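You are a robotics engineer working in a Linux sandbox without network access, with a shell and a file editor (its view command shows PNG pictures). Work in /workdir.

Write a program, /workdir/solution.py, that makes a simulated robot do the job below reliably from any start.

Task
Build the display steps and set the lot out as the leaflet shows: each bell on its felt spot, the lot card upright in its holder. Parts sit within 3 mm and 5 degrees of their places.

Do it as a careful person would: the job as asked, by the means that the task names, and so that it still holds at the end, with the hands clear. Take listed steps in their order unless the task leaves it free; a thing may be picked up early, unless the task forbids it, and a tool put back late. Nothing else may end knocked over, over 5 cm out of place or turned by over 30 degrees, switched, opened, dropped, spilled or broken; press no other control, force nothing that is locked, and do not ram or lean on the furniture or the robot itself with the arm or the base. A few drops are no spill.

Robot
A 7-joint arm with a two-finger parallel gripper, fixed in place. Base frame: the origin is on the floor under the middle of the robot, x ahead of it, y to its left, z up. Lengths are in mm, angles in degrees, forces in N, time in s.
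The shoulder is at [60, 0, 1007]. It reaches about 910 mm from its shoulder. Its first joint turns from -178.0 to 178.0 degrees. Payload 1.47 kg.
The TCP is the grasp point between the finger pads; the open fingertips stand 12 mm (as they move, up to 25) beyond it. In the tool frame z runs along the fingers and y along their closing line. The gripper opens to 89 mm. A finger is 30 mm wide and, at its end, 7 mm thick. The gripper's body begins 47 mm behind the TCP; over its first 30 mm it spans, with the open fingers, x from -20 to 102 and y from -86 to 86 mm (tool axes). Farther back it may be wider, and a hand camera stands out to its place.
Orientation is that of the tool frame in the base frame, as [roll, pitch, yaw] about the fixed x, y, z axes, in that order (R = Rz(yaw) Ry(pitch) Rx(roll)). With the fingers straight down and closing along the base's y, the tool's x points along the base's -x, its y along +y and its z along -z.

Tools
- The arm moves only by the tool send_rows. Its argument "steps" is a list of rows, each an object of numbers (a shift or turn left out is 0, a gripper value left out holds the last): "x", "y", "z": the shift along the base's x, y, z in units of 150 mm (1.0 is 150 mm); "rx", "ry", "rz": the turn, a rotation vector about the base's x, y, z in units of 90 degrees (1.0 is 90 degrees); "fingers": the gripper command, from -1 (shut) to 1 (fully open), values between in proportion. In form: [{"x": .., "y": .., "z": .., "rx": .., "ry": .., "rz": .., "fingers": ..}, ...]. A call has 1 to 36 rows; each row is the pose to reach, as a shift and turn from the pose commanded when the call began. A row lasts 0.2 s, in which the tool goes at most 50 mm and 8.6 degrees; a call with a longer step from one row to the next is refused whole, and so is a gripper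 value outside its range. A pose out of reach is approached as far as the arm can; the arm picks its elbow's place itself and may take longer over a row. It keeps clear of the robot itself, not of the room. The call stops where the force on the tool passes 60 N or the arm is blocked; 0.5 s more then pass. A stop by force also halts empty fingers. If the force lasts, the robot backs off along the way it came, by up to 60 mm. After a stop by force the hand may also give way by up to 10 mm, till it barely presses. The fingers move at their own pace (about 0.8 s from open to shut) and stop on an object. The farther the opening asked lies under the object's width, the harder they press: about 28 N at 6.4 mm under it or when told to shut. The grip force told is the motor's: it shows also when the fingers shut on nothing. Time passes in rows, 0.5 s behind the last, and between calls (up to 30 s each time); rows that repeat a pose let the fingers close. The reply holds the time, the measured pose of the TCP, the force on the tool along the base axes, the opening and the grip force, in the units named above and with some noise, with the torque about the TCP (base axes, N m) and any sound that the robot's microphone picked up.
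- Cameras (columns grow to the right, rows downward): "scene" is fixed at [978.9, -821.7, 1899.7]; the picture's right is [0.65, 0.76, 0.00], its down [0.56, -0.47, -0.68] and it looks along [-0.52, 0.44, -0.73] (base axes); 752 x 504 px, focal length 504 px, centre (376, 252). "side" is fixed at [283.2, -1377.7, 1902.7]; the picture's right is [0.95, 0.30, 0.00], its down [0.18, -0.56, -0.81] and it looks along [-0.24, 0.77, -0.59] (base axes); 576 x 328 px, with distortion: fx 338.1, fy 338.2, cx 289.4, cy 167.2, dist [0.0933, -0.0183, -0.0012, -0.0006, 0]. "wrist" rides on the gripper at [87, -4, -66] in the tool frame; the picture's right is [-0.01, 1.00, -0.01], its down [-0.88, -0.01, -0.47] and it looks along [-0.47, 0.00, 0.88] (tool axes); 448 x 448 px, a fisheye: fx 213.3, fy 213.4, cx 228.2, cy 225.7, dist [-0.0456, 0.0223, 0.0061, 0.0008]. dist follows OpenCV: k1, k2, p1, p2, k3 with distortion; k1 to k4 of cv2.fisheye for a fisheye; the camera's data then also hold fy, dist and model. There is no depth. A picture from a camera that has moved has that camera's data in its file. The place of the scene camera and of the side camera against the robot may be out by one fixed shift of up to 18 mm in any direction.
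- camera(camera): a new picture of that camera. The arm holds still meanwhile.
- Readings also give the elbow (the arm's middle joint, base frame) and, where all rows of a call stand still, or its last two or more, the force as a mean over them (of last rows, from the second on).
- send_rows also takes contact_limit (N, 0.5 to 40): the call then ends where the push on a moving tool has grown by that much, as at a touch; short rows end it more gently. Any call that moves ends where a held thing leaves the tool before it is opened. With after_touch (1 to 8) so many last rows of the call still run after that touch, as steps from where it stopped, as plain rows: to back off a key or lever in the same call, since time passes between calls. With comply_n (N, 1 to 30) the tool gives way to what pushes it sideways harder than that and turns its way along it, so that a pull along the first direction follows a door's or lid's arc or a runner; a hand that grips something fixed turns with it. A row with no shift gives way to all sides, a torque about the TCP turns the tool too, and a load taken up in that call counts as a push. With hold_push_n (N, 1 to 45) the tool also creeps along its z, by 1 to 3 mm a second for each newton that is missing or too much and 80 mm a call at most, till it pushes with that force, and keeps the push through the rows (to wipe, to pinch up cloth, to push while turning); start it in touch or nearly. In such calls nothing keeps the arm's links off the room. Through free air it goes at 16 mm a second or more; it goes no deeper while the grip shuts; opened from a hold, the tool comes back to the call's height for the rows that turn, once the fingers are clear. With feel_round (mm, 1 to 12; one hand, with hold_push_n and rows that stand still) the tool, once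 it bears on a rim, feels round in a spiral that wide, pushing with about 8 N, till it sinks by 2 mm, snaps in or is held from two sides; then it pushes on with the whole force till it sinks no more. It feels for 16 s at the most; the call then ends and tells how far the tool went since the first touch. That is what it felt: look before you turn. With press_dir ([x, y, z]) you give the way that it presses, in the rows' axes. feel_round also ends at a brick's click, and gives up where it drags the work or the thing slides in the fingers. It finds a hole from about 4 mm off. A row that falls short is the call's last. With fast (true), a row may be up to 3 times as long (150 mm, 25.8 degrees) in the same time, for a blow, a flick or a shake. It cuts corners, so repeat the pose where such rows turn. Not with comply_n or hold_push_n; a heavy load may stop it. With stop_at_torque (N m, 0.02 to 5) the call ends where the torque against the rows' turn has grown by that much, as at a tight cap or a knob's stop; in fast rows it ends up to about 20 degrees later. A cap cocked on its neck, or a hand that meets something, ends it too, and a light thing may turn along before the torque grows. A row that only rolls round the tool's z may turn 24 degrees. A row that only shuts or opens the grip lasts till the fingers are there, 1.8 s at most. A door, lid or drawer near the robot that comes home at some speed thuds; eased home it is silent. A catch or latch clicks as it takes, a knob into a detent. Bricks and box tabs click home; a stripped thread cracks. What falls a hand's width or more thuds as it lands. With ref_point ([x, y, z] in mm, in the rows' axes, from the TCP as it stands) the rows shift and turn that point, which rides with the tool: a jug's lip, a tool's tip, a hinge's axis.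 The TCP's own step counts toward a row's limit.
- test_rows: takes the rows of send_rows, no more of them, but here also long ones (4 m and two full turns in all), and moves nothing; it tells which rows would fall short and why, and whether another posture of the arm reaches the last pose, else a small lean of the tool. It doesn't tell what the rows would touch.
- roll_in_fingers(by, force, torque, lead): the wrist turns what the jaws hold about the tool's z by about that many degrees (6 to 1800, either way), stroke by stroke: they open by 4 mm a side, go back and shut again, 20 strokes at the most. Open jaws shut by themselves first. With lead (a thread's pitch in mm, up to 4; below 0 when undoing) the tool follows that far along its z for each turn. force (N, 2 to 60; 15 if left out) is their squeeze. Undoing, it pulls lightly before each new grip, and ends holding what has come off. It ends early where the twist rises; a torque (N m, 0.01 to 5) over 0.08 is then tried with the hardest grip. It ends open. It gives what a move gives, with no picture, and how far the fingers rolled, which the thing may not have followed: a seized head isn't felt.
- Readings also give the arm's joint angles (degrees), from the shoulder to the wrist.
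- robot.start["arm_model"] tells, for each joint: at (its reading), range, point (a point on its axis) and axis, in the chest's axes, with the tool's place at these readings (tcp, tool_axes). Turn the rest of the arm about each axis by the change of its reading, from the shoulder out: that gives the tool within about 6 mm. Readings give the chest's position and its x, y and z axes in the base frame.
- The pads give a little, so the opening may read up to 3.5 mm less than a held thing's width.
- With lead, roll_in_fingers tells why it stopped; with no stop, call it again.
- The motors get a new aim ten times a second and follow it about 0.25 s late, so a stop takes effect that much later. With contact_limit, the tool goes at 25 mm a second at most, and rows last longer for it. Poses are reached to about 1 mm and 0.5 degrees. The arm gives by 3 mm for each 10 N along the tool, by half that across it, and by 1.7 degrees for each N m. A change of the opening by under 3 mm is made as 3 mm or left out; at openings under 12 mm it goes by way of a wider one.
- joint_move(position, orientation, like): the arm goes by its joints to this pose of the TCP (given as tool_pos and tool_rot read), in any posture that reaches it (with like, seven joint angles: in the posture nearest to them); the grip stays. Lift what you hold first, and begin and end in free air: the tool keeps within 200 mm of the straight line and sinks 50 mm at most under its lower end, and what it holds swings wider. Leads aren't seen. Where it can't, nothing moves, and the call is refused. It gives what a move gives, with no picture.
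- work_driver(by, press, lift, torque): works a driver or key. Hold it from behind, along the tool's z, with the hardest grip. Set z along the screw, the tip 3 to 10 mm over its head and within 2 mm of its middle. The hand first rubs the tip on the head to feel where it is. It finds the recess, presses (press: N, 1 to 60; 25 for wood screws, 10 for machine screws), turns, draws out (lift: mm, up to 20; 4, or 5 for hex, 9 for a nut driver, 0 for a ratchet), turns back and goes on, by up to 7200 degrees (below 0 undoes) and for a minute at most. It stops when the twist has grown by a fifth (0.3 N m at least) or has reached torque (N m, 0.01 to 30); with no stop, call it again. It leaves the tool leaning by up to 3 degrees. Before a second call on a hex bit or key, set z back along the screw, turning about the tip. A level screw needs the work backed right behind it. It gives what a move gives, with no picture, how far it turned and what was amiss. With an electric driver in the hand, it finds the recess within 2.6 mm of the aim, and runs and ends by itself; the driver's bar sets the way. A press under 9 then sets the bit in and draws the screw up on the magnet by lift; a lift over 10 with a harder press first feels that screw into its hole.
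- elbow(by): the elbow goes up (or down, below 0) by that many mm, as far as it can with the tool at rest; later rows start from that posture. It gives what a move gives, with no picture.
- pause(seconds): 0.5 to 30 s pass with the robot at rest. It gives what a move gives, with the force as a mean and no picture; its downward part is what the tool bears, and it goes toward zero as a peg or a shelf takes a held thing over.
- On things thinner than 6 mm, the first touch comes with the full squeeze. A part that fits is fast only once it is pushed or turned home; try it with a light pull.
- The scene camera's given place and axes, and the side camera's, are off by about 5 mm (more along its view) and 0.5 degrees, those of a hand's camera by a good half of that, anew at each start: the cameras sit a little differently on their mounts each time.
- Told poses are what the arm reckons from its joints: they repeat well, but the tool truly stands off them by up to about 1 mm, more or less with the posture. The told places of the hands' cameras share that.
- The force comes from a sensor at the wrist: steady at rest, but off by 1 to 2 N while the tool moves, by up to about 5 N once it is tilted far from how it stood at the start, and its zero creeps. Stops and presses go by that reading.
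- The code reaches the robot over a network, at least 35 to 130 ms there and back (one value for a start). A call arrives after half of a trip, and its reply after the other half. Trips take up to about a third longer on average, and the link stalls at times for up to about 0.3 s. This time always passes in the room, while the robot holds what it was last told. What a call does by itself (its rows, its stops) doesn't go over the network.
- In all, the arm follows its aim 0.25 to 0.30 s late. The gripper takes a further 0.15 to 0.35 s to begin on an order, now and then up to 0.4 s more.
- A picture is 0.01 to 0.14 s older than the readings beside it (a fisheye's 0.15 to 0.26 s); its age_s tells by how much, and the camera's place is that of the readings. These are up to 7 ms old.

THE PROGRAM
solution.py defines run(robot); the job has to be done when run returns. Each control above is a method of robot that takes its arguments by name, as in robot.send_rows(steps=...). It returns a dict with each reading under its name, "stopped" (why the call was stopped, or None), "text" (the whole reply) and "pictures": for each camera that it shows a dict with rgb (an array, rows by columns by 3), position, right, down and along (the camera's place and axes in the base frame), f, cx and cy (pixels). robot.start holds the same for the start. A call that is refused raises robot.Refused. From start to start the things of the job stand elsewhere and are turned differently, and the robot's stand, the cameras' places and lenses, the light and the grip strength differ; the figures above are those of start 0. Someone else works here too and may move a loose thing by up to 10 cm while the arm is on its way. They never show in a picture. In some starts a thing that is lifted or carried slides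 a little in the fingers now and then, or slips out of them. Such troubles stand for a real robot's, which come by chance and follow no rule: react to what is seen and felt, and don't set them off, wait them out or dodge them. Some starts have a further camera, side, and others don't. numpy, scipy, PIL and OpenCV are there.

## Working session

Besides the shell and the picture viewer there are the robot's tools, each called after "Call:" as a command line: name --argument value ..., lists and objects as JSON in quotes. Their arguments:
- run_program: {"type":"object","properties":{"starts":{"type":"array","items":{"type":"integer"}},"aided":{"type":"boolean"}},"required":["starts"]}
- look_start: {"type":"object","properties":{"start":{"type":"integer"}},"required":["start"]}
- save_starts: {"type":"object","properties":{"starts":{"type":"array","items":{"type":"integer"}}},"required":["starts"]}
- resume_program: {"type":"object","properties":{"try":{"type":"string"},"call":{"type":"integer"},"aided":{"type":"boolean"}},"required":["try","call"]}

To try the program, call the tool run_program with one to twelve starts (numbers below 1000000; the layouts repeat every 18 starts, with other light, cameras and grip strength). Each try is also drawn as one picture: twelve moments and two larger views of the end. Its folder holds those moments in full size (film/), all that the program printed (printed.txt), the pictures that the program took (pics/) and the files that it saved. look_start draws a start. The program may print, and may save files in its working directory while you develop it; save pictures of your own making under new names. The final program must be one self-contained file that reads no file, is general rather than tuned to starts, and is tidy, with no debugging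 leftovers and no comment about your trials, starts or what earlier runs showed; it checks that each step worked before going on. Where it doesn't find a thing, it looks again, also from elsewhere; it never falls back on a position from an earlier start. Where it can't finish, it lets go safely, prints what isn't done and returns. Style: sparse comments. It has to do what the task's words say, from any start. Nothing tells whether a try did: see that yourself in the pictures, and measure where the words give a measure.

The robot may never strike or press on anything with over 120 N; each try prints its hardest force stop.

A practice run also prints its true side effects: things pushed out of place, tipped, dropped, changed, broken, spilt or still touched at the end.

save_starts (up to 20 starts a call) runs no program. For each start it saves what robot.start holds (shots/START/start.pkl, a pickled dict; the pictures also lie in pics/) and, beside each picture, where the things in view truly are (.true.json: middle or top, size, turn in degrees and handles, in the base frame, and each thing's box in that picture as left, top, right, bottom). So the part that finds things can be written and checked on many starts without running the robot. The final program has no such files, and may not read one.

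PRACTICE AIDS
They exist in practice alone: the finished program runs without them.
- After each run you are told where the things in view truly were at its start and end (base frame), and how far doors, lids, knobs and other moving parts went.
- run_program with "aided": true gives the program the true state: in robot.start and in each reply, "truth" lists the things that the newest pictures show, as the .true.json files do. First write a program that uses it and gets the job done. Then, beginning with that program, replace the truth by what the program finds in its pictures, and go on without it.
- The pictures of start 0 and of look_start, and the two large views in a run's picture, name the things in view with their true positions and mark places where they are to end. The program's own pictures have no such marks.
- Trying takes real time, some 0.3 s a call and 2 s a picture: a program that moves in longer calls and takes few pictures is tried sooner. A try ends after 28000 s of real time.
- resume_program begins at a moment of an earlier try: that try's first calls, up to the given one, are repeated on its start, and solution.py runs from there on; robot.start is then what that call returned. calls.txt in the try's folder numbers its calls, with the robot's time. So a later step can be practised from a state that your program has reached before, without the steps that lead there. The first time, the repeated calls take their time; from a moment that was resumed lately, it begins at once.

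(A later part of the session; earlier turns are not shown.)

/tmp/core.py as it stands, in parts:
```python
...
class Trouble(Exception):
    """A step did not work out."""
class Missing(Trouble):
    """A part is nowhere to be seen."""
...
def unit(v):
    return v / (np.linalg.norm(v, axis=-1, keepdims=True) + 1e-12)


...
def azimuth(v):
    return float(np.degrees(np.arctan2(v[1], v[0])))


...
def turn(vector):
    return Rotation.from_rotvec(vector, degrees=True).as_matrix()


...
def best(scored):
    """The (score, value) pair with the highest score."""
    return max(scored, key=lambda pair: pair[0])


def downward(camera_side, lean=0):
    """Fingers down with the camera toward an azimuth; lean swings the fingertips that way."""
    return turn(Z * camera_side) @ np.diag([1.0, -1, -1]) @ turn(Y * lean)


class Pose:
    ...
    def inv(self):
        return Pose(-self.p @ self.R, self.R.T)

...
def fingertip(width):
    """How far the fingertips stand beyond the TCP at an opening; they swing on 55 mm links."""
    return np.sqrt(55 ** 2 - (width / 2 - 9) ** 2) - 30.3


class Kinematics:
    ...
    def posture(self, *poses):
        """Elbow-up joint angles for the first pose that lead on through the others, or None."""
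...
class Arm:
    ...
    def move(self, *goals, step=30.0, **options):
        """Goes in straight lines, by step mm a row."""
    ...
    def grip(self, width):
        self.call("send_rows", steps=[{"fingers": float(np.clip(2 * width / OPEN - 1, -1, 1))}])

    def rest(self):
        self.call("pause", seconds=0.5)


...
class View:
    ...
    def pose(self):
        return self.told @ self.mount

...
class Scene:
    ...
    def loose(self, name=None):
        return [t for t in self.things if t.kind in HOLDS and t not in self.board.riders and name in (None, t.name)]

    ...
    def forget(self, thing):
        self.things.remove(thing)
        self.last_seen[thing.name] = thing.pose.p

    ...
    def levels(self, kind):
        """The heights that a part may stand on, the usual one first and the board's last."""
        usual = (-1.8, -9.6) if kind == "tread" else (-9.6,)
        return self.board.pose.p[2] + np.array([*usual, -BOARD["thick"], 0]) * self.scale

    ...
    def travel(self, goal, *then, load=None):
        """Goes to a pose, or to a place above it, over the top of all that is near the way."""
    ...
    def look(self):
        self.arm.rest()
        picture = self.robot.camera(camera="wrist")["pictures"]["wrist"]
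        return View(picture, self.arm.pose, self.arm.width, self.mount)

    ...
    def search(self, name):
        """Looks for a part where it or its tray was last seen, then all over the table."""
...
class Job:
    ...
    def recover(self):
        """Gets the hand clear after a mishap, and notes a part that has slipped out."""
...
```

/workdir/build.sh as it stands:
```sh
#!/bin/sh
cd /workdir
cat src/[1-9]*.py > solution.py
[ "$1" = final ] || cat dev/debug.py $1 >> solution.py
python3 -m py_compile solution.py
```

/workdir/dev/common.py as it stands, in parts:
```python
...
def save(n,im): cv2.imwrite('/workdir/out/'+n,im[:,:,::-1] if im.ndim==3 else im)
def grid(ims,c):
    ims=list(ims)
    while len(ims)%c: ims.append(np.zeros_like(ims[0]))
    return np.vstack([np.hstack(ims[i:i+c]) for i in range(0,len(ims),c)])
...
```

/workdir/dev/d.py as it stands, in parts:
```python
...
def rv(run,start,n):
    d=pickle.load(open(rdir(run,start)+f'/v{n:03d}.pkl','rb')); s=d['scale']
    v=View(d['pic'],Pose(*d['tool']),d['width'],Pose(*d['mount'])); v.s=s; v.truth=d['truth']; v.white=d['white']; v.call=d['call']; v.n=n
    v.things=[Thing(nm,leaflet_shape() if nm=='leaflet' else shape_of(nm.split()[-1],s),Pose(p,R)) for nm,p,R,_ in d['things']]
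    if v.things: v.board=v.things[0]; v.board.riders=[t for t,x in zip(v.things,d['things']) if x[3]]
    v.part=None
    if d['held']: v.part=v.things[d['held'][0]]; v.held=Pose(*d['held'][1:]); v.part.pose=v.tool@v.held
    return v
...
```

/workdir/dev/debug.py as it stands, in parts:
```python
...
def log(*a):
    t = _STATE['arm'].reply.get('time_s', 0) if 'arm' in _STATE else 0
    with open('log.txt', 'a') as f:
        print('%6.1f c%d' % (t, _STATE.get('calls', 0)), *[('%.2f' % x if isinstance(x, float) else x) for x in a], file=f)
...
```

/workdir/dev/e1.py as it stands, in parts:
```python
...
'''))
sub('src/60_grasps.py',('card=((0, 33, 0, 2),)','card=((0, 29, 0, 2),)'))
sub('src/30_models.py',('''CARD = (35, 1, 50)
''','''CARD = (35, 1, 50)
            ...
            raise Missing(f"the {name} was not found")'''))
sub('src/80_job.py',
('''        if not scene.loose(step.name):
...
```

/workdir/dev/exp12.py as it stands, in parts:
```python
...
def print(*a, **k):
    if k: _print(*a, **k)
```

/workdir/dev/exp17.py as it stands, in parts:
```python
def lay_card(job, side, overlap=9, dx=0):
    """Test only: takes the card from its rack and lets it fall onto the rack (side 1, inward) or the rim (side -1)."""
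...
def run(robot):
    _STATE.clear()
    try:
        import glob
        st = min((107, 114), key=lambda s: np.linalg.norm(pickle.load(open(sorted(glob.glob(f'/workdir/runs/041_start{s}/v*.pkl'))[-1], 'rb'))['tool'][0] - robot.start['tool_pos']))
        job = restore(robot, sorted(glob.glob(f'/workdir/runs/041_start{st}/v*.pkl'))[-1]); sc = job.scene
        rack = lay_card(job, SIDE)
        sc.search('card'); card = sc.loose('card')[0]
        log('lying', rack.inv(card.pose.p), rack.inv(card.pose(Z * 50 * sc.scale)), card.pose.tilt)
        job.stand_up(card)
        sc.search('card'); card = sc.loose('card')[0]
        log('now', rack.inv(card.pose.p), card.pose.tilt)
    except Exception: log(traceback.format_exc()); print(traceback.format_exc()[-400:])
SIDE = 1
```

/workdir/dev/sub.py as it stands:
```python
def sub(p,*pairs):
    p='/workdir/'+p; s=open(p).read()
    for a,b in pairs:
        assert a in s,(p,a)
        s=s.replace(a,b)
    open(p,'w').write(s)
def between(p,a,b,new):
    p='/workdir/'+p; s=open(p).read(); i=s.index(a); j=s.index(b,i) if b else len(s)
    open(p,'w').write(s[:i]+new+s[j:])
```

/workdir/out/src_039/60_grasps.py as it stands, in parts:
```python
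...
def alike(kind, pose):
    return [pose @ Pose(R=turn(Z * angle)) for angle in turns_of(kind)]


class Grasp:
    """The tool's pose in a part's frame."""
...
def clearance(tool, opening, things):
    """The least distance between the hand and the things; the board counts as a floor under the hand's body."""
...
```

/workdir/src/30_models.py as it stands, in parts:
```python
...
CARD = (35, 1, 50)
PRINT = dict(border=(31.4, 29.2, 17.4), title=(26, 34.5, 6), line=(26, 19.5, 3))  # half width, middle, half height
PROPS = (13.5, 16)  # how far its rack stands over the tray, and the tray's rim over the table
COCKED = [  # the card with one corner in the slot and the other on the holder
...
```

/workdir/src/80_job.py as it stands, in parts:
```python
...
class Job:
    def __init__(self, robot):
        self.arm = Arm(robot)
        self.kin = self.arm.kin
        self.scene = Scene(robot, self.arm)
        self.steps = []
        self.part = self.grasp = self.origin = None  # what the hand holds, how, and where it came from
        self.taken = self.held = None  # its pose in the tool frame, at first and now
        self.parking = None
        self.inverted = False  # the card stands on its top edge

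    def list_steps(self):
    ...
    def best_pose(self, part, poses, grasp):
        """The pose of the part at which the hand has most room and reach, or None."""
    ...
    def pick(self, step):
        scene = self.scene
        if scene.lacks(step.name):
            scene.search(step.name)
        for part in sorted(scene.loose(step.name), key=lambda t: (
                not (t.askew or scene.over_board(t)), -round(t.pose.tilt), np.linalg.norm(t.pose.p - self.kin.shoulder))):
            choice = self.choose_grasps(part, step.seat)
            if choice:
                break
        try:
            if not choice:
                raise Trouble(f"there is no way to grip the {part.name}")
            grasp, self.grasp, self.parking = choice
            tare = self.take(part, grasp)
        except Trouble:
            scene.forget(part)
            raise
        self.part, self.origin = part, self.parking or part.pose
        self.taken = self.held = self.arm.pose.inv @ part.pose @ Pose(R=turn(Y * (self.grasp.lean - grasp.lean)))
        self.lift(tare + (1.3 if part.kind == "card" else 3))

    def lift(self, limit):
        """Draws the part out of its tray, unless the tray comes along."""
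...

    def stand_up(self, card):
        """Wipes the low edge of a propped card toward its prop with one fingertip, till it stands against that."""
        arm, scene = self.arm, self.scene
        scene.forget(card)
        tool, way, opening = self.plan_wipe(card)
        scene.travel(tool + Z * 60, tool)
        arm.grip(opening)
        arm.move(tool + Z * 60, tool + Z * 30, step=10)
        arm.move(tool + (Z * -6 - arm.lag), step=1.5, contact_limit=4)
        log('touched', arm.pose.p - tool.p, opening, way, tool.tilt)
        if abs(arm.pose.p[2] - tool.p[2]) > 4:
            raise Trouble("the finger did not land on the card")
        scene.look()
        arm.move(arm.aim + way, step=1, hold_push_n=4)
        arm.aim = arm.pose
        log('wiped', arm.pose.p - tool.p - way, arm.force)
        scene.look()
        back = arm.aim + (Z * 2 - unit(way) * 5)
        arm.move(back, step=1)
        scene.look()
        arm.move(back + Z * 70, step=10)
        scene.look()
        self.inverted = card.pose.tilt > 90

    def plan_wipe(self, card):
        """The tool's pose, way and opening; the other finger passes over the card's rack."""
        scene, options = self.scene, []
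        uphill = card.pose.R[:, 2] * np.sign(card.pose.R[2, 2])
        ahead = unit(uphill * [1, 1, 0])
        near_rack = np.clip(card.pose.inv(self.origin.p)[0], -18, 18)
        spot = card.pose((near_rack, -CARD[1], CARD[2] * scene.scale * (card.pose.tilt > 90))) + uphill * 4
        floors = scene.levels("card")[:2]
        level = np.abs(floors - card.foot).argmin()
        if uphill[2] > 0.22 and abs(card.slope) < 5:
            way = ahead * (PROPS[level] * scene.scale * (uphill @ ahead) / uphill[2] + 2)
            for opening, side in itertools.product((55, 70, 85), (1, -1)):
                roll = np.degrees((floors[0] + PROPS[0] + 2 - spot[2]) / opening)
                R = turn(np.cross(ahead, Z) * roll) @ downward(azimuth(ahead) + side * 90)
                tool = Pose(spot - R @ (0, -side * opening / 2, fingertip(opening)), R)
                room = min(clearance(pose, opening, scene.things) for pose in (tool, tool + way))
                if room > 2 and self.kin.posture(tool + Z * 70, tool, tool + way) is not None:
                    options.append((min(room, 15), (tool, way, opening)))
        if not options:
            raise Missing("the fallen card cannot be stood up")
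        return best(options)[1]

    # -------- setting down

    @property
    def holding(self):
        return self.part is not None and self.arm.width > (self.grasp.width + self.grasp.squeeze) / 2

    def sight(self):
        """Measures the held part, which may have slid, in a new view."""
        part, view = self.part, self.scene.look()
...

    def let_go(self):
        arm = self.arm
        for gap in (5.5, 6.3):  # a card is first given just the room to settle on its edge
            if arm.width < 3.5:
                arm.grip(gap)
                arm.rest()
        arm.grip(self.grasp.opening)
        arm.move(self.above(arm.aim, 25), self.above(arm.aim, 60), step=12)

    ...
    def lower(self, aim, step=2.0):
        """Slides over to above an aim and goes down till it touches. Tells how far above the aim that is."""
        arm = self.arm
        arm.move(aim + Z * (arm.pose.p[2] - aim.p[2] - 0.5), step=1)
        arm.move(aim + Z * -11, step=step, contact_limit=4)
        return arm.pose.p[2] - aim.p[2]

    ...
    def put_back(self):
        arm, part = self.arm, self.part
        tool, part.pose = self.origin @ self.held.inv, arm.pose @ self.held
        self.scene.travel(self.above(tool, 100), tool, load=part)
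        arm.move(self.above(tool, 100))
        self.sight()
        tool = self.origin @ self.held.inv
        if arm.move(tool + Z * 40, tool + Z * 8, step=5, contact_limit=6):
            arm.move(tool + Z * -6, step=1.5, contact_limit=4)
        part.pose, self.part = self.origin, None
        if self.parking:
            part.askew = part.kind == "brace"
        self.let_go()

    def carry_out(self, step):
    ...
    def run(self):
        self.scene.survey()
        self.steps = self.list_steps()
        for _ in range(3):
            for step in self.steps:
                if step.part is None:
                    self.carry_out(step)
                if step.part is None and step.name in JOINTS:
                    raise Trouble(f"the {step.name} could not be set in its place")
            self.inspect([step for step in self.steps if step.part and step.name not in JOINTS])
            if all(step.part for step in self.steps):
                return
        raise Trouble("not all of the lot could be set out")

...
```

Call:
resume_program --try "041_start107" --call 287

```text
start 107: the program ran to its end; ended at 429 s after 18 calls; force stops 0; side effects: none; picture: runs/042_start107/film.png
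truly, at the start (base frame, mm): display board middle [483.0, 278.0, 747.0], turned 158.0 degrees; stepped cheek middle [736.0, 116.0, 796.0], turned -135.0 degrees; stepped cheek middle [768.0, 148.0, 796.0], turned -135.0 degrees; slotted brace middle [360.0, 634.0, 763.0], turned 128.0 degrees; display tread middle [205.0, 520.0, 752.0], turned 128.0 degrees; display tread middle [260.0, 562.0, 752.0], turned 128.0 degrees; display tread middle [315.0, 605.0, 752.0], turned 128.0 degrees; brass knob bell middle [767.0, 33.0, 761.0], turned 109.0 degrees; nickel knob bell middle [641.0, 77.0, 761.0], turned -58.0 degrees; copper knob bell middle [641.0, -9.0, 761.0], turned 134.0 degrees; blue enamel bell middle [602.0, 29.0, 770.0], turned -71.0 degrees; red enamel bell middle [578.0, 91.0, 770.0], turned 151.0 degrees; green enamel bell middle [680.0, -49.0, 770.0], turned 39.0 degrees; tall nickel bell middle [703.0, 39.0, 780.0], turned -46.0 degrees; tall copper bell middle [608.0, 136.0, 780.0], turned -174.0 degrees; tall brass bell middle [694.0, 104.0, 780.0], turned 104.0 degrees
truly, at the end (base frame, mm): display board middle [483.0, 278.0, 747.0], turned 158.0 degrees; stepped cheek middle [549.0, 229.0, 795.0], turned 158.0 degrees; stepped cheek middle [402.0, 290.0, 795.0], turned 157.0 degrees; slotted brace middle [449.0, 197.0, 816.0], turned -22.0 degrees; display tread middle [495.0, 308.0, 780.0], turned -22.0 degrees; display tread middle [475.0, 259.0, 812.0], turned -23.0 degrees; display tread middle [456.0, 210.0, 845.0], turned -23.0 degrees; brass knob bell middle [767.0, 33.0, 761.0], turned 109.0 degrees; nickel knob bell middle [641.0, 77.0, 761.0], turned -58.0 degrees; copper knob bell middle [641.0, -9.0, 761.0], turned 134.0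 degrees; blue enamel bell middle [602.0, 29.0, 770.0], turned -71.0 degrees; red enamel bell middle [578.0, 91.0, 770.0], turned 151.0 degrees; green enamel bell middle [680.0, -49.0, 770.0], turned 39.0 degrees; tall nickel bell middle [703.0, 39.0, 780.0], turned -46.0 degrees; tall copper bell middle [608.0, 136.0, 780.0], turned -174.0 degrees; tall brass bell middle [694.0, 104.0, 780.0], turned 104.0 degrees
ion.py", line 217, in move
    return self.send(poses, **options)
           ~~~~~~~~~^^^^^^^^^^^^^^^^^^
  File "solution.py", line 202, in send
    self.call("send_rows", steps=steps, **options)
    ~~~~~~~~~^^^^^^^^^^^^^^^^^^^^^^^^^^^^^^^^^^^^^
  File "solution.py", line 187, in call
    raise Trouble("the part slipped out of the fingers")
<run_path>.Trouble: the part slipped out of the fingers
```

```bash
cd /workdir/dev; python3 - <<'E'
from sub import *
sub('dev/exp17.py',('''        rack = lay_card(job, SIDE)
        sc.search('card'); card = sc.loose('card')[0]
''','''        for _ in range(3):
            try: lay_card(job, SIDE)
            except Trouble as t: log(t); job.recover()
            rack = job.origin; sc.search('card'); card = sc.loose('card')[0]
            if card.fallen: break
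'''),("print(traceback.format_exc()[-400:])","print(traceback.format_exc()[-150:])"))
E
cd ..; ./build.sh "dev/restore.py dev/exp17.py"
```

```text
(no output)
```

Call:
resume_program --try "041_start107" --call 287

```text
start 107: the program ran to its end; ended at 497 s after 61 calls; force stops 0; side effects: none; picture: runs/043_start107/film.png
truly, at the start (base frame, mm): display board middle [483.0, 278.0, 747.0], turned 158.0 degrees; stepped cheek middle [736.0, 116.0, 796.0], turned -135.0 degrees; stepped cheek middle [768.0, 148.0, 796.0], turned -135.0 degrees; slotted brace middle [360.0, 634.0, 763.0], turned 128.0 degrees; display tread middle [205.0, 520.0, 752.0], turned 128.0 degrees; display tread middle [260.0, 562.0, 752.0], turned 128.0 degrees; display tread middle [315.0, 605.0, 752.0], turned 128.0 degrees; brass knob bell middle [767.0, 33.0, 761.0], turned 109.0 degrees; nickel knob bell middle [641.0, 77.0, 761.0], turned -58.0 degrees; copper knob bell middle [641.0, -9.0, 761.0], turned 134.0 degrees; blue enamel bell middle [602.0, 29.0, 770.0], turned -71.0 degrees; red enamel bell middle [578.0, 91.0, 770.0], turned 151.0 degrees; green enamel bell middle [680.0, -49.0, 770.0], turned 39.0 degrees; tall nickel bell middle [703.0, 39.0, 780.0], turned -46.0 degrees; tall copper bell middle [608.0, 136.0, 780.0], turned -174.0 degrees; tall brass bell middle [694.0, 104.0, 780.0], turned 104.0 degrees
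truly, at the end (base frame, mm): display board middle [483.0, 278.0, 747.0], turned 158.0 degrees; stepped cheek middle [549.0, 229.0, 795.0], turned 158.0 degrees; stepped cheek middle [402.0, 290.0, 795.0], turned 157.0 degrees; slotted brace middle [449.0, 197.0, 816.0], turned -22.0 degrees; display tread middle [495.0, 308.0, 780.0], turned -22.0 degrees; display tread middle [475.0, 259.0, 812.0], turned -23.0 degrees; display tread middle [456.0, 210.0, 845.0], turned -23.0 degrees; brass knob bell middle [767.0, 33.0, 761.0], turned 109.0 degrees; nickel knob bell middle [641.0, 77.0, 761.0], turned -58.0 degrees; copper knob bell middle [641.0, -9.0, 761.0], turned 134.0 degrees; blue enamel bell middle [602.0, 29.0, 770.0], turned -71.0 degrees; red enamel bell middle [578.0, 91.0, 770.0], turned 151.0 degrees; green enamel bell middle [680.0, -49.0, 770.0], turned 39.0 degrees; tall nickel bell middle [703.0, 39.0, 780.0], turned -46.0 degrees; tall copper bell middle [608.0, 136.0, 780.0], turned -174.0 degrees; tall brass bell middle [694.0, 104.0, 780.0], turned 104.0 degrees
```

```bash
cd /workdir; cut -c1-190 runs/043_start107/log.txt | tail -22; grep hold_push runs/043_start107/replies.txt | cut -c1-500
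```

```text
 414.8 c6   confirm v0 card True 0.86 [-0.26  0.33  0.  ] -0.16
 417.6 c9   confirm v1 card True 0.79 [0.02 0.04 0.  ] 0.04
 425.7 c16 pick card w 0.01 lean 0 side 0 [ 0.1 -0.1  0.2]
 432.9 c20 touch card [-0.1 -0.2 -0.4] free
 450.2 c34 spot v5 card card 0.90 [353. 478. 756.] 109
 450.2 c34 lying [-1.15  1.47 15.68] [-1.03 45.83 -0.31] 109.82
 465.9 c38 touch None [-0.1  0.3  7.4] 
 465.9 c38 touched [0.05 0.29 1.43] 55 [ 22.64 -29.68   0.  ] 165.92
 476.2 c42 wiped [-0.78  0.87  3.23] [-1.   1.   3.1]
 496.4 c61 spot v12 card card 0.91 [364. 464. 760.] 115
 496.4 c61 now [ -0.89 -15.78  19.58] 115.01
41 send_rows {'hold_push_n': 4} time_s: 475.1 | tool_pos: [363.2, 466.6, 772.7] | tool_rot: [166.3, 0.0, 37.5] | contact_force: [-1.0, 1.1, 3.1] | wrist_torque: [0.18, 0.11, 0.03] | grip_width: 55.1 | finger_force: 1.4 | joint angles: [65.6, 35.2, -5.2, 101.2, -12.4, 49.9, 32.3] | joints allow a turn about the tool's z of: [180.0, -230.0]
42 send_rows {'hold_push_n': 4} time_s: 476.2 | tool_pos: [364.2, 465.0, 772.7] | tool_rot: [166.3, 0.1, 37.5] | contact_force: [-1.0, 1.0, 3.1] | wrist_torque: [0.19, 0.1, 0.03] | grip_width: 55.1 | finger_force: 1.4 | joint angles: [65.4, 35.1, -5.2, 101.5, -12.4, 49.8, 32.1] | joints allow a turn about the tool's z of: [180.0, -230.0]
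```

```bash
cd /workdir/dev; cat > zm.py <<'E'
"""zm.py RUN START n...: the middle of some views, enlarged."""
from d import *
import sys
run,st=map(int,sys.argv[1:3]); ims=[]
for n in map(int,sys.argv[3:]):
    v=rv(run,st,n); im=cv2.resize((255*(v.rgb[160:320,114:334]/255)**.6).astype(np.uint8),None,fx=2.4,fy=2.4,interpolation=cv2.INTER_CUBIC); cv2.putText(im,str(n),(4,18),0,.6,(255,255,0),2); ims.append(im)
save('a.png',grid(ims,2 if len(ims)<5 else 3))
E
python3 zm.py 43 107 6 7 8 9; sed -n 38,52p ../runs/043_start107/replies.txt | grep -v camera | cut -c1-210
```

```text
38 send_rows {'contact_limit': 4} time_s: 465.9 | tool_pos: [342.4, 494.1, 770.9] | tool_rot: [166.2, 0.1, 37.4] | contact_force: [-0.3, -0.8, 2.8] | wrist_torque: [0.1, 0.09, 0.01] | grip_width: 54.7 | finger_
39 pause {'seconds': 0.5} time_s: 467.0 | tool_pos: [342.3, 494.2, 770.8] | tool_rot: [166.2, 0.1, 37.4] | contact_force: [-0.1, -0.9, 2.7] | mean force: [-0.15, -0.95, 2.69] | wrist_torque: [0.13, 0.08, 0.01] 
41 send_rows {'hold_push_n': 4} time_s: 475.1 | tool_pos: [363.2, 466.6, 772.7] | tool_rot: [166.3, 0.0, 37.5] | contact_force: [-1.0, 1.1, 3.1] | wrist_torque: [0.18, 0.11, 0.03] | grip_width: 55.1 | finger_fo
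42 send_rows {'hold_push_n': 4} time_s: 476.2 | tool_pos: [364.2, 465.0, 772.7] | tool_rot: [166.3, 0.1, 37.5] | contact_force: [-1.0, 1.0, 3.1] | wrist_torque: [0.19, 0.1, 0.03] | grip_width: 55.1 | finger_for
43 pause {'seconds': 0.5} time_s: 477.3 | tool_pos: [364.2, 465.0, 772.7] | tool_rot: [166.3, 0.1, 37.5] | contact_force: [-1.0, 0.9, 3.3] | mean force: [-0.91, 0.93, 3.18] | wrist_torque: [0.19, 0.1, 0.02] | g
45 send_rows {} time_s: 479.3 | tool_pos: [361.9, 468.2, 773.1] | tool_rot: [166.1, 0.1, 37.4] | contact_force: [0.3, -0.6, 0.3] | wrist_torque: [0.1, 0.07, 0.0] | grip_width: 54.7 | finger_force: 0.1 | joint a
46 pause {'seconds': 0.5} time_s: 480.5 | tool_pos: [362.0, 468.3, 773.2] | tool_rot: [166.1, 0.1, 37.4] | contact_force: [0.2, -0.6, 0.4] | mean force: [0.21, -0.53, 0.35] | wrist_torque: [0.1, 0.06, 0.0] | gr
48 send_rows {} time_s: 482.7 | tool_pos: [361.9, 468.7, 843.7] | tool_rot: [166.2, 0.1, 37.4] | contact_force: [0.1, -0.3, 0.3] | wrist_torque: [0.06, 0.04, -0.01] | grip_width: 54.7 | finger_force: 0.1 | join
49 pause {'seconds': 0.5} time_s: 483.8 | tool_pos: [362.0, 468.6, 843.4] | tool_rot: [166.1, 0.1, 37.4] | contact_force: [0.3, -0.5, 0.4] | mean force: [0.2, -0.41, 0.36] | wrist_torque: [0.09, 0.07, -0.01] | 
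51 send_rows {} time_s: 485.4 | tool_pos: [362.0, 468.6, 843.5] | tool_rot: [166.1, 0.1, 37.4] | contact_force: [0.2, -0.5, 0.2] | mean force: [0.2, -0.4, 0.36] | wrist_torque: [0.08, 0.05, -0.01] | grip_width:
52 send_rows {} time_s: 486.7 | tool_pos: [361.5, 468.6, 911.7] | tool_rot: [166.2, 0.1, 37.4] | contact_force: [0.3, -0.6, 0.2] | wrist_torque: [0.08, 0.08, -0.02] | grip_width: 88.9 | finger_force: 0.1 | join
```

View /workdir/out/a.png

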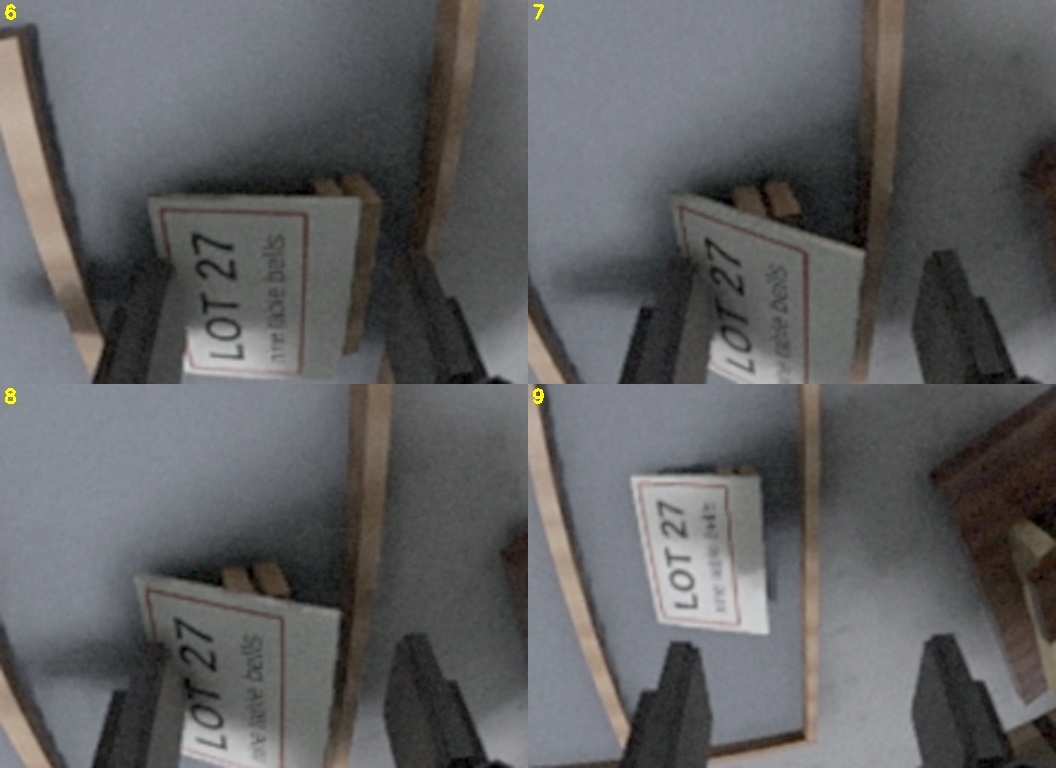

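```bash
cd /workdir/dev; python3 - <<'E'
from sub import *
between('src/80_job.py','    def stand_up(','    # -------- setting down','''    def stand_up(self, card):
        """Pushes the low edge of a propped card toward its prop with the fingers' sides, till it stands against that."""
        arm, scene = self.arm, self.scene
        scene.forget(card)
        tool, way = self.plan_push(card)
        scene.travel(tool + Z * 60, tool)
        arm.grip(PRONGS)
        arm.move(tool + Z * 60, tool + Z * 30, step=10)
        tare = arm.load
        arm.move(tool + (Z * -6 - arm.lag), step=1.2, contact_limit=4)
        log('touched', arm.pose.p - tool.p, arm.load - tare, way, arm.pose.tilt)
        if arm.pose.p[2] - tool.p[2] > 4:
            raise Trouble("the fingers met something beside the card")
        for _ in range(8):
            if arm.load < tare - 0.4:
                arm.move(arm.aim + Z * 0.2, step=1)
                log('eased', arm.pose.p - tool.p, arm.load - tare)
        scene.look()
        arm.move(arm.aim + way, step=1.5, contact_limit=3)
        log('pushed', arm.pose.p - tool.p - way, arm.force, arm.pose.tilt)
        scene.look()
        back = arm.aim + unit(way) * -8
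        arm.move(back, step=1)
        scene.look()
        arm.move(back + Z * 70, step=10)
        scene.look()
        self.inverted = card.pose.tilt > 90

    def plan_push(self, card):
        scene, options = self.scene, []
        uphill = card.pose.R[:, 2] * np.sign(card.pose.R[2, 2])
        ahead = unit(uphill * [1, 1, 0])
        floor, prop = min(zip(scene.levels("card"), PROPS), key=lambda pair: abs(pair[0] - card.foot))
        near_rack = np.clip(card.pose.inv(self.origin.p)[0], -14, 14)
        edge = card.pose((near_rack, 0, CARD[2] * scene.scale * (card.pose.tilt > 90)))
        if uphill[2] > 0.22 and abs(card.slope) < 5:
            way = ahead * (prop * scene.scale * (uphill @ ahead) / uphill[2] + 10)
            for side in (0, 180):
                tool = Pose((*edge[:2], floor + fingertip(PRONGS)), downward(azimuth(ahead) + side)) + ahead * -18
                room = min(clearance(pose, PRONGS, scene.things) for pose in (tool, tool + way))
                if room > 2 and self.kin.posture(tool + Z * 70, tool, tool + way) is not None:
                    options.append((room, (tool, way)))
        if not options:
            raise Missing("the fallen card cannot be stood up")
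        return best(options)[1]

''')
sub('src/60_grasps.py',('BODY = ','PRONGS = 30  # the opening at which the fingers push a fallen card\nBODY = '))
E
echo
```

```text
(no output)
```

```bash
cd /workdir; ./build.sh "dev/restore.py dev/exp17.py"
```

```text
(no output)
```

Call:
resume_program --try "041_start107" --call 287

```text
start 107: the program ran to its end; ended at 468 s after 38 calls; force stops 0; side effects: none; picture: runs/044_start107/film.png
truly, at the start (base frame, mm): display board middle [483.0, 278.0, 747.0], turned 158.0 degrees; stepped cheek middle [736.0, 116.0, 796.0], turned -135.0 degrees; stepped cheek middle [768.0, 148.0, 796.0], turned -135.0 degrees; slotted brace middle [360.0, 634.0, 763.0], turned 128.0 degrees; display tread middle [205.0, 520.0, 752.0], turned 128.0 degrees; display tread middle [260.0, 562.0, 752.0], turned 128.0 degrees; display tread middle [315.0, 605.0, 752.0], turned 128.0 degrees; brass knob bell middle [767.0, 33.0, 761.0], turned 109.0 degrees; nickel knob bell middle [641.0, 77.0, 761.0], turned -58.0 degrees; copper knob bell middle [641.0, -9.0, 761.0], turned 134.0 degrees; blue enamel bell middle [602.0, 29.0, 770.0], turned -71.0 degrees; red enamel bell middle [578.0, 91.0, 770.0], turned 151.0 degrees; green enamel bell middle [680.0, -49.0, 770.0], turned 39.0 degrees; tall nickel bell middle [703.0, 39.0, 780.0], turned -46.0 degrees; tall copper bell middle [608.0, 136.0, 780.0], turned -174.0 degrees; tall brass bell middle [694.0, 104.0, 780.0], turned 104.0 degrees
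truly, at the end (base frame, mm): display board middle [483.0, 278.0, 747.0], turned 158.0 degrees; stepped cheek middle [549.0, 229.0, 795.0], turned 158.0 degrees; stepped cheek middle [402.0, 290.0, 795.0], turned 157.0 degrees; slotted brace middle [449.0, 197.0, 816.0], turned -22.0 degrees; display tread middle [495.0, 308.0, 780.0], turned -22.0 degrees; display tread middle [475.0, 259.0, 812.0], turned -23.0 degrees; display tread middle [456.0, 210.0, 845.0], turned -23.0 degrees; brass knob bell middle [767.0, 33.0, 761.0], turned 109.0 degrees; nickel knob bell middle [641.0, 77.0, 761.0], turned -58.0 degrees; copper knob bell middle [641.0, -9.0, 761.0], turned 134.0 degrees; blue enamel bell middle [602.0, 29.0, 770.0], turned -71.0 degrees; red enamel bell middle [578.0, 91.0, 770.0], turned 151.0 degrees; green enamel bell middle [680.0, -49.0, 770.0], turned 39.0 degrees; tall nickel bell middle [703.0, 39.0, 780.0], turned -46.0 degrees; tall copper bell middle [608.0, 136.0, 780.0], turned -174.0 degrees; tall brass bell middle [694.0, 104.0, 780.0], turned 104.0 degrees
, line 1466, in stand_up
    raise Trouble("the fingers met something beside the card")
<run_path>.Trouble: the fingers met something beside the card
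```

```bash
cd /workdir; cut -c1-190 runs/044_start107/log.txt | tail -22; cd dev; n=$(ls ../runs/044_start107/v*.pkl | wc -l); python3 zm.py 44 107 $((n-7)) $((n-6)) $((n-5)) $((n-4))
```

```text
 414.8 c6   confirm v0 card True 0.86 [-0.26  0.33  0.  ] -0.16
 417.6 c9   confirm v1 card True 0.79 [0.02 0.04 0.  ] 0.04
 425.7 c16 pick card w 0.01 lean 0 side 0 [-0.3  0.  -0. ]
 432.9 c20 touch card [-0.2  0.3  0.3] free
 451.8 c34 spot v5 card card 0.91 [353. 478. 757.] 111
 451.8 c34 lying [-0.4   1.99 16.83] [-0.28 45.91 -0.35] 111.37
 467.6 c38 touch None [ 1.3  0.6 14.3] 
 467.6 c38 touched [0.41 0.43 8.28] -0.30 [ 25.81 -33.81   0.  ] 179.86
 467.6 c38 Traceback (most recent call last):
  File "solution.py", line 1916, in run
    job.stand_up(card)
    ~~~~~~~~~~~~^^^^^^
  File "solution.py", line 1466, in stand_up
    raise Trouble("the fingers met something beside the card")
<run_path>.Trouble: the fingers met something beside the card

 467.6 c38 PRINT , line 1466, in stand_up
    raise Trouble("the fingers met something beside the card")
<run_path>.Trouble: the fingers met something beside the card
Traceback (most recent call last):
  File "/workdir/dev/zm.py", line 6, in <module>
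    v=rv(run,st,n); im=cv2.resize((255*(v.rgb[160:320,114:334]/255)**.6).astype(np.uint8),None,fx=2.4,fy=2.4,interpolation=cv2.INTER_CUBIC); cv2.putText(im,str(n),(4,18),0,.6,(255,255,0),2); ims.append(im)
  File "/workdir/dev/d.py", line 31, in rv
    d=pickle.load(open(rdir(run,start)+f'/v{n:03d}.pkl','rb')); s=d['scale']
                  ~~~~^^^^^^^^^^^^^^^^^^^^^^^^^^^^^^^^^^^^^^^
FileNotFoundError: [Errno 2] No such file or directory: '/workdir/runs/044_start107/v-01.pkl'
```

View /workdir/out/a.png

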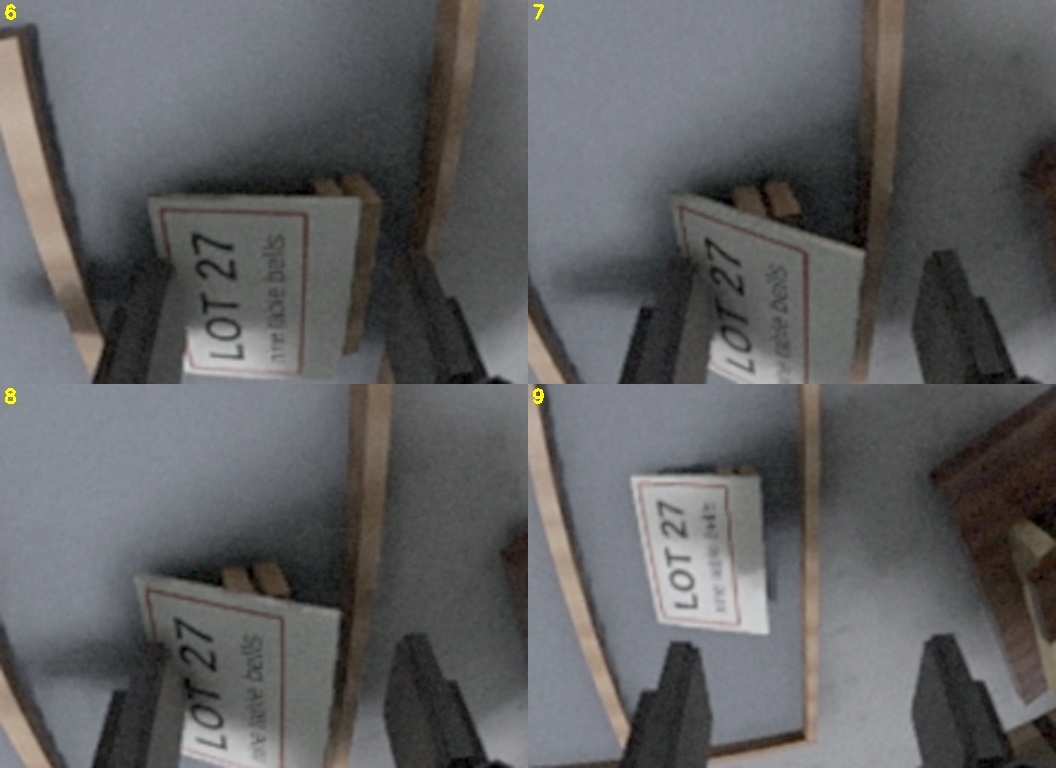

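```bash
cd /workdir/dev; python3 - <<'E'
from sub import *
sub('src/80_job.py',('tool, way = self.plan_push','tool, way, opening = self.plan_push'),('arm.grip(PRONGS)','arm.grip(opening)'),("with the fingers' sides","with one pad"))
between('src/80_job.py','            for side in (0, 180):\n                tool = Pose((*edge','        if not options','''            for opening, side in itertools.product((85, 70, 55), (1, -1)):
                roll = np.degrees((scene.levels("card")[0] + PROPS[0] - floor) / opening)
                R = turn(np.cross(ahead, Z) * roll) @ downward(azimuth(ahead) + side * 90)
                tool = Pose((*edge[:2], floor + 1.5) - R @ (0, -side * opening / 2, fingertip(opening)), R) + ahead * -3
                room = min(clearance(pose, opening, scene.things) for pose in (tool, tool + way))
                if room > 2 and self.kin.posture(tool + Z * 70, tool, tool + way) is not None:
                    options.append((min(room, 15), (tool, way, opening)))
''')
sub('src/60_grasps.py',('PRONGS = 30  # the opening at which the fingers push a fallen card\n',''))
sub('src/80_job.py',("arm.load - tare, way, arm.pose.tilt)","arm.load - tare, way, arm.pose.tilt, opening)"))
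E
cd ..; ./build.sh "dev/restore.py dev/exp17.py"
```

```text
(no output)
```

Call:
resume_program --try "041_start107" --call 287

```text
start 107: the program ran to its end; ended at 505 s after 68 calls; force stops 0; side effects: none; picture: runs/045_start107/film.png
truly, at the start (base frame, mm): display board middle [483.0, 278.0, 747.0], turned 158.0 degrees; stepped cheek middle [736.0, 116.0, 796.0], turned -135.0 degrees; stepped cheek middle [768.0, 148.0, 796.0], turned -135.0 degrees; slotted brace middle [360.0, 634.0, 763.0], turned 128.0 degrees; display tread middle [205.0, 520.0, 752.0], turned 128.0 degrees; display tread middle [260.0, 562.0, 752.0], turned 128.0 degrees; display tread middle [315.0, 605.0, 752.0], turned 128.0 degrees; brass knob bell middle [767.0, 33.0, 761.0], turned 109.0 degrees; nickel knob bell middle [641.0, 77.0, 761.0], turned -58.0 degrees; copper knob bell middle [641.0, -9.0, 761.0], turned 134.0 degrees; blue enamel bell middle [602.0, 29.0, 770.0], turned -71.0 degrees; red enamel bell middle [578.0, 91.0, 770.0], turned 151.0 degrees; green enamel bell middle [680.0, -49.0, 770.0], turned 39.0 degrees; tall nickel bell middle [703.0, 39.0, 780.0], turned -46.0 degrees; tall copper bell middle [608.0, 136.0, 780.0], turned -174.0 degrees; tall brass bell middle [694.0, 104.0, 780.0], turned 104.0 degrees
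truly, at the end (base frame, mm): display board middle [483.0, 278.0, 747.0], turned 158.0 degrees; stepped cheek middle [549.0, 229.0, 795.0], turned 158.0 degrees; stepped cheek middle [402.0, 290.0, 795.0], turned 157.0 degrees; slotted brace middle [449.0, 197.0, 816.0], turned -22.0 degrees; display tread middle [495.0, 308.0, 780.0], turned -22.0 degrees; display tread middle [475.0, 259.0, 812.0], turned -23.0 degrees; display tread middle [456.0, 210.0, 845.0], turned -23.0 degrees; brass knob bell middle [767.0, 33.0, 761.0], turned 109.0 degrees; nickel knob bell middle [641.0, 77.0, 761.0], turned -58.0 degrees; copper knob bell middle [641.0, -9.0, 761.0], turned 134.0 degrees; blue enamel bell middle [602.0, 29.0, 770.0], turned -71.0 degrees; red enamel bell middle [578.0, 91.0, 770.0], turned 151.0 degrees; green enamel bell middle [680.0, -49.0, 770.0], turned 39.0 degrees; tall nickel bell middle [703.0, 39.0, 780.0], turned -46.0 degrees; tall copper bell middle [608.0, 136.0, 780.0], turned -174.0 degrees; tall brass bell middle [694.0, 104.0, 780.0], turned 104.0 degrees
```

```bash
cd /workdir; cut -c1-190 runs/045_start107/log.txt | tail -22; cd dev; n=$(ls ../runs/045_start107/v*.pkl | wc -l); python3 zm.py 45 107 $((n-7)) $((n-6)) $((n-5)) $((n-4))
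```

```text
 414.8 c6   confirm v0 card True 0.89 [-0.55  0.4   0.  ] -0.54
 417.6 c9   confirm v1 card True 0.77 [-0.05 -0.    0.01] 0.31
 425.7 c16 pick card w 0.01 lean 0 side 0 [ 0.  -0.   0.4]
 433.0 c20 touch card [-0.1  0.1  0.1] free
 450.2 c34 spot v5 card card 0.91 [353. 479. 757.] 112
 450.2 c34 lying [-0.09  2.28 17.34] [-0.36 45.69 -1.08] 112.99
 469.4 c38 touch None [-0.5 -0.   5.3] 
 469.4 c38 touched [-0.14  0.65 -0.72] -2.40 [ 24.49 -31.65   0.  ] 171.20 85
 470.3 c39 eased [-0.24  0.65 -0.72] -2.30
 471.2 c40 eased [-0.24  0.75 -0.72] -2.30
 472.1 c41 eased [ 0.26  0.25 -0.22] -1.20
 472.9 c42 eased [ 0.26  0.25 -0.22] -1.10
 473.8 c43 eased [ 0.36  0.25 -0.22] -1.20
 474.7 c44 eased [ 0.26  0.25 -0.12] -0.50
 475.6 c45 eased [ 0.26  0.25 -0.02] -0.60
 476.4 c46 eased [ 0.26  0.25 -0.02] -0.40
 483.8 c49 pushed [ 0.47 -0.4   0.28] [ 0.1 -0.3  0.3] 171.00
 504.4 c68 spot v12 card card 0.84 [351. 483. 740.] 0
 504.4 c68 now [ 0.41  7.3  -0.01] 0.00
```

View /workdir/out/a.png

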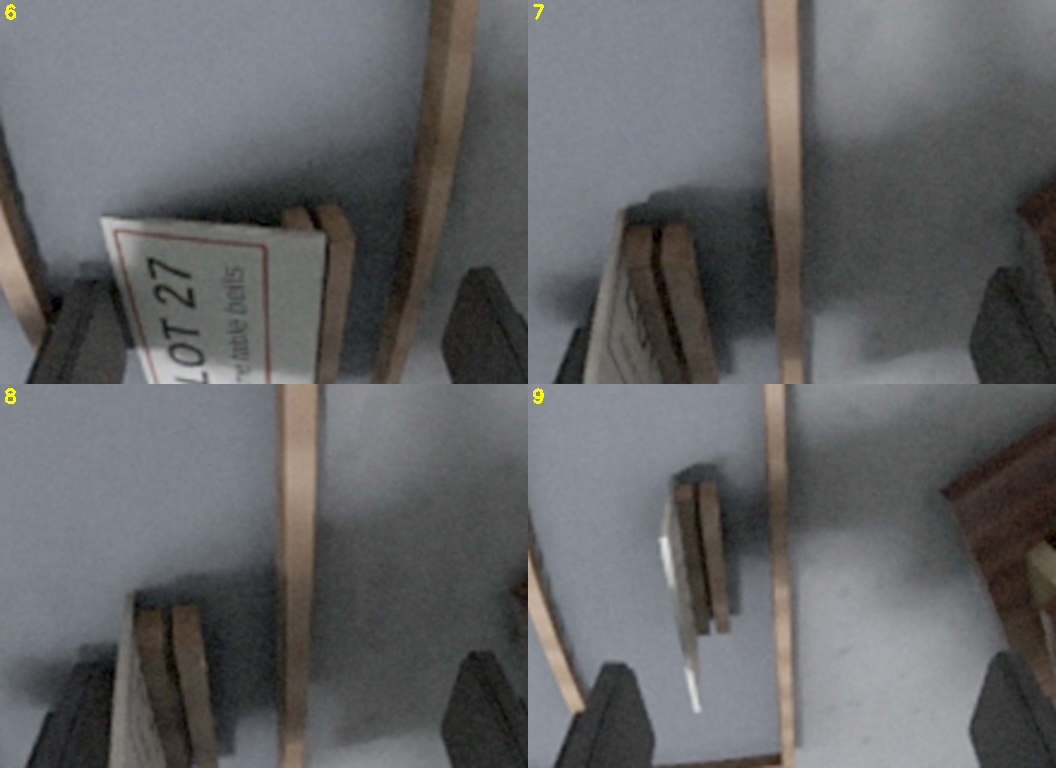

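```bash
cd /workdir/dev; python3 - <<'E'
from sub import *
between('src/80_job.py','    def stand_up(','    # -------- setting down','''    def stand_up(self, card):
        """Pushes the low edge of a propped card toward its prop with one pad, till the card stands against that."""
        arm, scene = self.arm, self.scene
        scene.forget(card)
        top_down, length = card.pose.tilt > 90, CARD[2] * scene.scale
        uphill = card.pose.R[:, 2] * (-1 if top_down else 1)
        if uphill[2] < 0.22 or abs(card.slope) > 6:
            raise Missing("the fallen card lies too flat to be stood up")
        ahead, (tray, table, _) = unit(uphill * [1, 1, 0]), scene.levels("card")
        edge = card.pose((np.clip(card.pose.inv(self.origin.p)[0], -18, 18), 0, length * top_down)) - ahead * 3
        edge[2] = min(tray, table, key=lambda level: abs(level - card.foot))
        way = ahead * (length * uphill @ ahead + 4)
        tool, opening = self.plan_push(edge, way)
        scene.travel(tool + Z * 60, tool)
        arm.grip(opening)
        arm.move(tool + Z * 60, tool + Z * 30, step=10)
        tare = arm.load
        if self.lower(tool + -arm.lag, step=1.2) > 4:
            raise Trouble("the fingers met something beside the card")
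        for _ in range(8):
            if arm.load < tare - 0.6:  # pressing, the finger would drag the tray
                arm.move(arm.aim + Z * 0.3)
        arm.move(arm.aim + way, step=1.5, contact_limit=3)
        arm.move(arm.aim + ahead * -8, step=1)
        arm.move(arm.aim + Z * 70, step=10)
        self.turning_place = Pose((*(edge + way + ahead * (-30 if edge[2] == tray else 66))[:2], tray),
                                  turn(Z * card.pose.yaw)) if top_down else None

    def plan_push(self, edge, way):
        """A pose and opening with one pad at a point, rolled so that the other finger passes over the card's rack."""
        scene, options = self.scene, []
        for opening, side in itertools.product((85, 70, 55), (1, -1)):
            roll = np.degrees((scene.levels("card")[0] + RACK - edge[2]) / opening)
            R = turn(np.cross(unit(way), Z) * roll) @ downward(azimuth(way) + side * 90)
            tool = Pose(edge + Z * 1.5 - R @ (0, -side * opening / 2, fingertip(opening)), R)
            room = min(clearance(pose, opening, scene.things) for pose in (tool, tool + way))
            if room > 2 and self.kin.posture(tool + Z * 70, tool, tool + way) is not None:
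                options.append((min(room, 15), (tool, opening)))
        if not options:
            raise Missing("there is no room to stand the fallen card up")
        return best(options)[1]

    def turn_over(self):
        """Stands the held card on one edge after another; each time the loosened fingers swing back about it."""
        arm, scene, part = self.arm, self.scene, self.part
        grasps = [self.grasp, *(Grasp("card", (0, z, 0, 2), lean, scene.scale) for z, lean in CARTWHEEL), self.grasp]
        places = [place for place in alike("card", self.turning_place)
                  if all(self.best_pose(part, [place], grasp) for grasp in grasps)]
        if not places:
            raise Missing("there is no room to turn the card over")
        tools = [places[0] @ grasp.pose for grasp in grasps]
        part.pose = arm.pose @ self.held
        scene.travel(tools[0] + Z * 60, *tools, load=part)
        for down, anew in zip(tools[::2], tools[1::2]):
            arm.move(Pose((*arm.aim.p[:2], down.p[2] + 25), arm.aim.R), down + Z * 25, down + Z * 12, step=8)
            h = self.lower(down + -arm.lag, step=1.2)
            log('down', h)
            if abs(h) > 8:
                raise Trouble("the card did not come to stand on its edge")
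            self.loosen()
            scene.look()
            arm.move(anew, step=3)
            arm.grip(0)
            scene.look()
        self.origin, self.turning_place = places[0], None
        self.taken = self.held = self.grasp.pose.inv
        self.lift(np.inf)

''')
sub('src/80_job.py',("        self.inverted = False  # the card stands on its top edge\n","        self.turning_place = None  # for the card, while it is upside down\n"),
('''    def let_go(self):
        arm = self.arm
        for gap in (5.5, 6.3):  # a card is first given just the room to settle on its edge
            if arm.width < 3.5:
                arm.grip(gap)
                arm.rest()
''','''    def loosen(self):
        """Gives a held card just the room to settle on its edge."""
        for gap in (5.5, 6.3):
            if self.arm.width < 3.5:
                self.arm.grip(gap)
                self.arm.rest()

    def let_go(self):
        arm = self.arm
        self.loosen()
'''),
('''            scene.search(step.name)
        for part in sorted''','''            scene.search(step.name)
        if step.name == "card" and scene.loose("card")[0].fallen:
            self.stand_up(*scene.loose("card"))
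            scene.search("card")
        for part in sorted'''),
('''                if self.parking:
                    self.put_back()
                else:''','''                if self.turning_place and step.name == "card":
                    self.turn_over()
                if self.parking:
                    self.put_back()
                else:'''))
sub('src/60_grasps.py',('BODY = ','CARTWHEEL = ((12.5, -30), (22.5, 60), (22.5, -30), (12.5, 60))  # fingertip heights and leans to turn the card over\nBODY = '))
sub('src/30_models.py',("PROPS = (13.5, 16)  # how far its rack stands over the tray, and the tray's rim over the table","RACK = 13.5  # the height of the card's rack"))
between('dev/exp17.py',"        job.stand_up(card)","    except Exception","""        job.carry_out(job.steps[-1])
""")
E
cd ..; ./build.sh "dev/restore.py dev/exp17.py"
```

```text
(no output)
```

Call:
resume_program --try "041_start107" --call 287

```text
start 107: the program ran to its end; ended at 578 s after 115 calls; force stops 0; side effects: none; picture: runs/046_start107/film.png
truly, at the start (base frame, mm): display board middle [483.0, 278.0, 747.0], turned 158.0 degrees; stepped cheek middle [736.0, 116.0, 796.0], turned -135.0 degrees; stepped cheek middle [768.0, 148.0, 796.0], turned -135.0 degrees; slotted brace middle [360.0, 634.0, 763.0], turned 128.0 degrees; display tread middle [205.0, 520.0, 752.0], turned 128.0 degrees; display tread middle [260.0, 562.0, 752.0], turned 128.0 degrees; display tread middle [315.0, 605.0, 752.0], turned 128.0 degrees; brass knob bell middle [767.0, 33.0, 761.0], turned 109.0 degrees; nickel knob bell middle [641.0, 77.0, 761.0], turned -58.0 degrees; copper knob bell middle [641.0, -9.0, 761.0], turned 134.0 degrees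; blue enamel bell middle [602.0, 29.0, 770.0], turned -71.0 degrees; red enamel bell middle [578.0, 91.0, 770.0], turned 151.0 degrees; green enamel bell middle [680.0, -49.0, 770.0], turned 39.0 degrees; tall nickel bell middle [703.0, 39.0, 780.0], turned -46.0 degrees; tall copper bell middle [608.0, 136.0, 780.0], turned -174.0 degrees; tall brass bell middle [694.0, 104.0, 780.0], turned 104.0 degrees
truly, at the end (base frame, mm): display board middle [483.0, 278.0, 747.0], turned 158.0 degrees; stepped cheek middle [549.0, 229.0, 795.0], turned 158.0 degrees; stepped cheek middle [402.0, 290.0, 795.0], turned 157.0 degrees; slotted brace middle [449.0, 197.0, 816.0], turned -22.0 degrees; display tread middle [495.0, 308.0, 780.0], turned -22.0 degrees; display tread middle [475.0, 259.0, 812.0], turned -23.0 degrees; display tread middle [456.0, 210.0, 845.0], turned -23.0 degrees; brass knob bell middle [767.0, 33.0, 761.0], turned 109.0 degrees; nickel knob bell middle [641.0, 77.0, 761.0], turned -58.0 degrees; copper knob bell middle [641.0, -9.0, 761.0], turned 134.0 degrees; blue enamel bell middle [602.0, 29.0, 770.0], turned -71.0 degrees; red enamel bell middle [578.0, 91.0, 770.0], turned 151.0 degrees; green enamel bell middle [680.0, -49.0, 770.0], turned 39.0 degrees; tall nickel bell middle [703.0, 39.0, 780.0], turned -46.0 degrees; tall copper bell middle [608.0, 136.0, 780.0], turned -174.0 degrees; tall brass bell middle [694.0, 104.0, 780.0], turned 104.0 degrees
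Setting the card: the part slipped out of the fingers.
Setting the card: there is no room to turn the card over.
```

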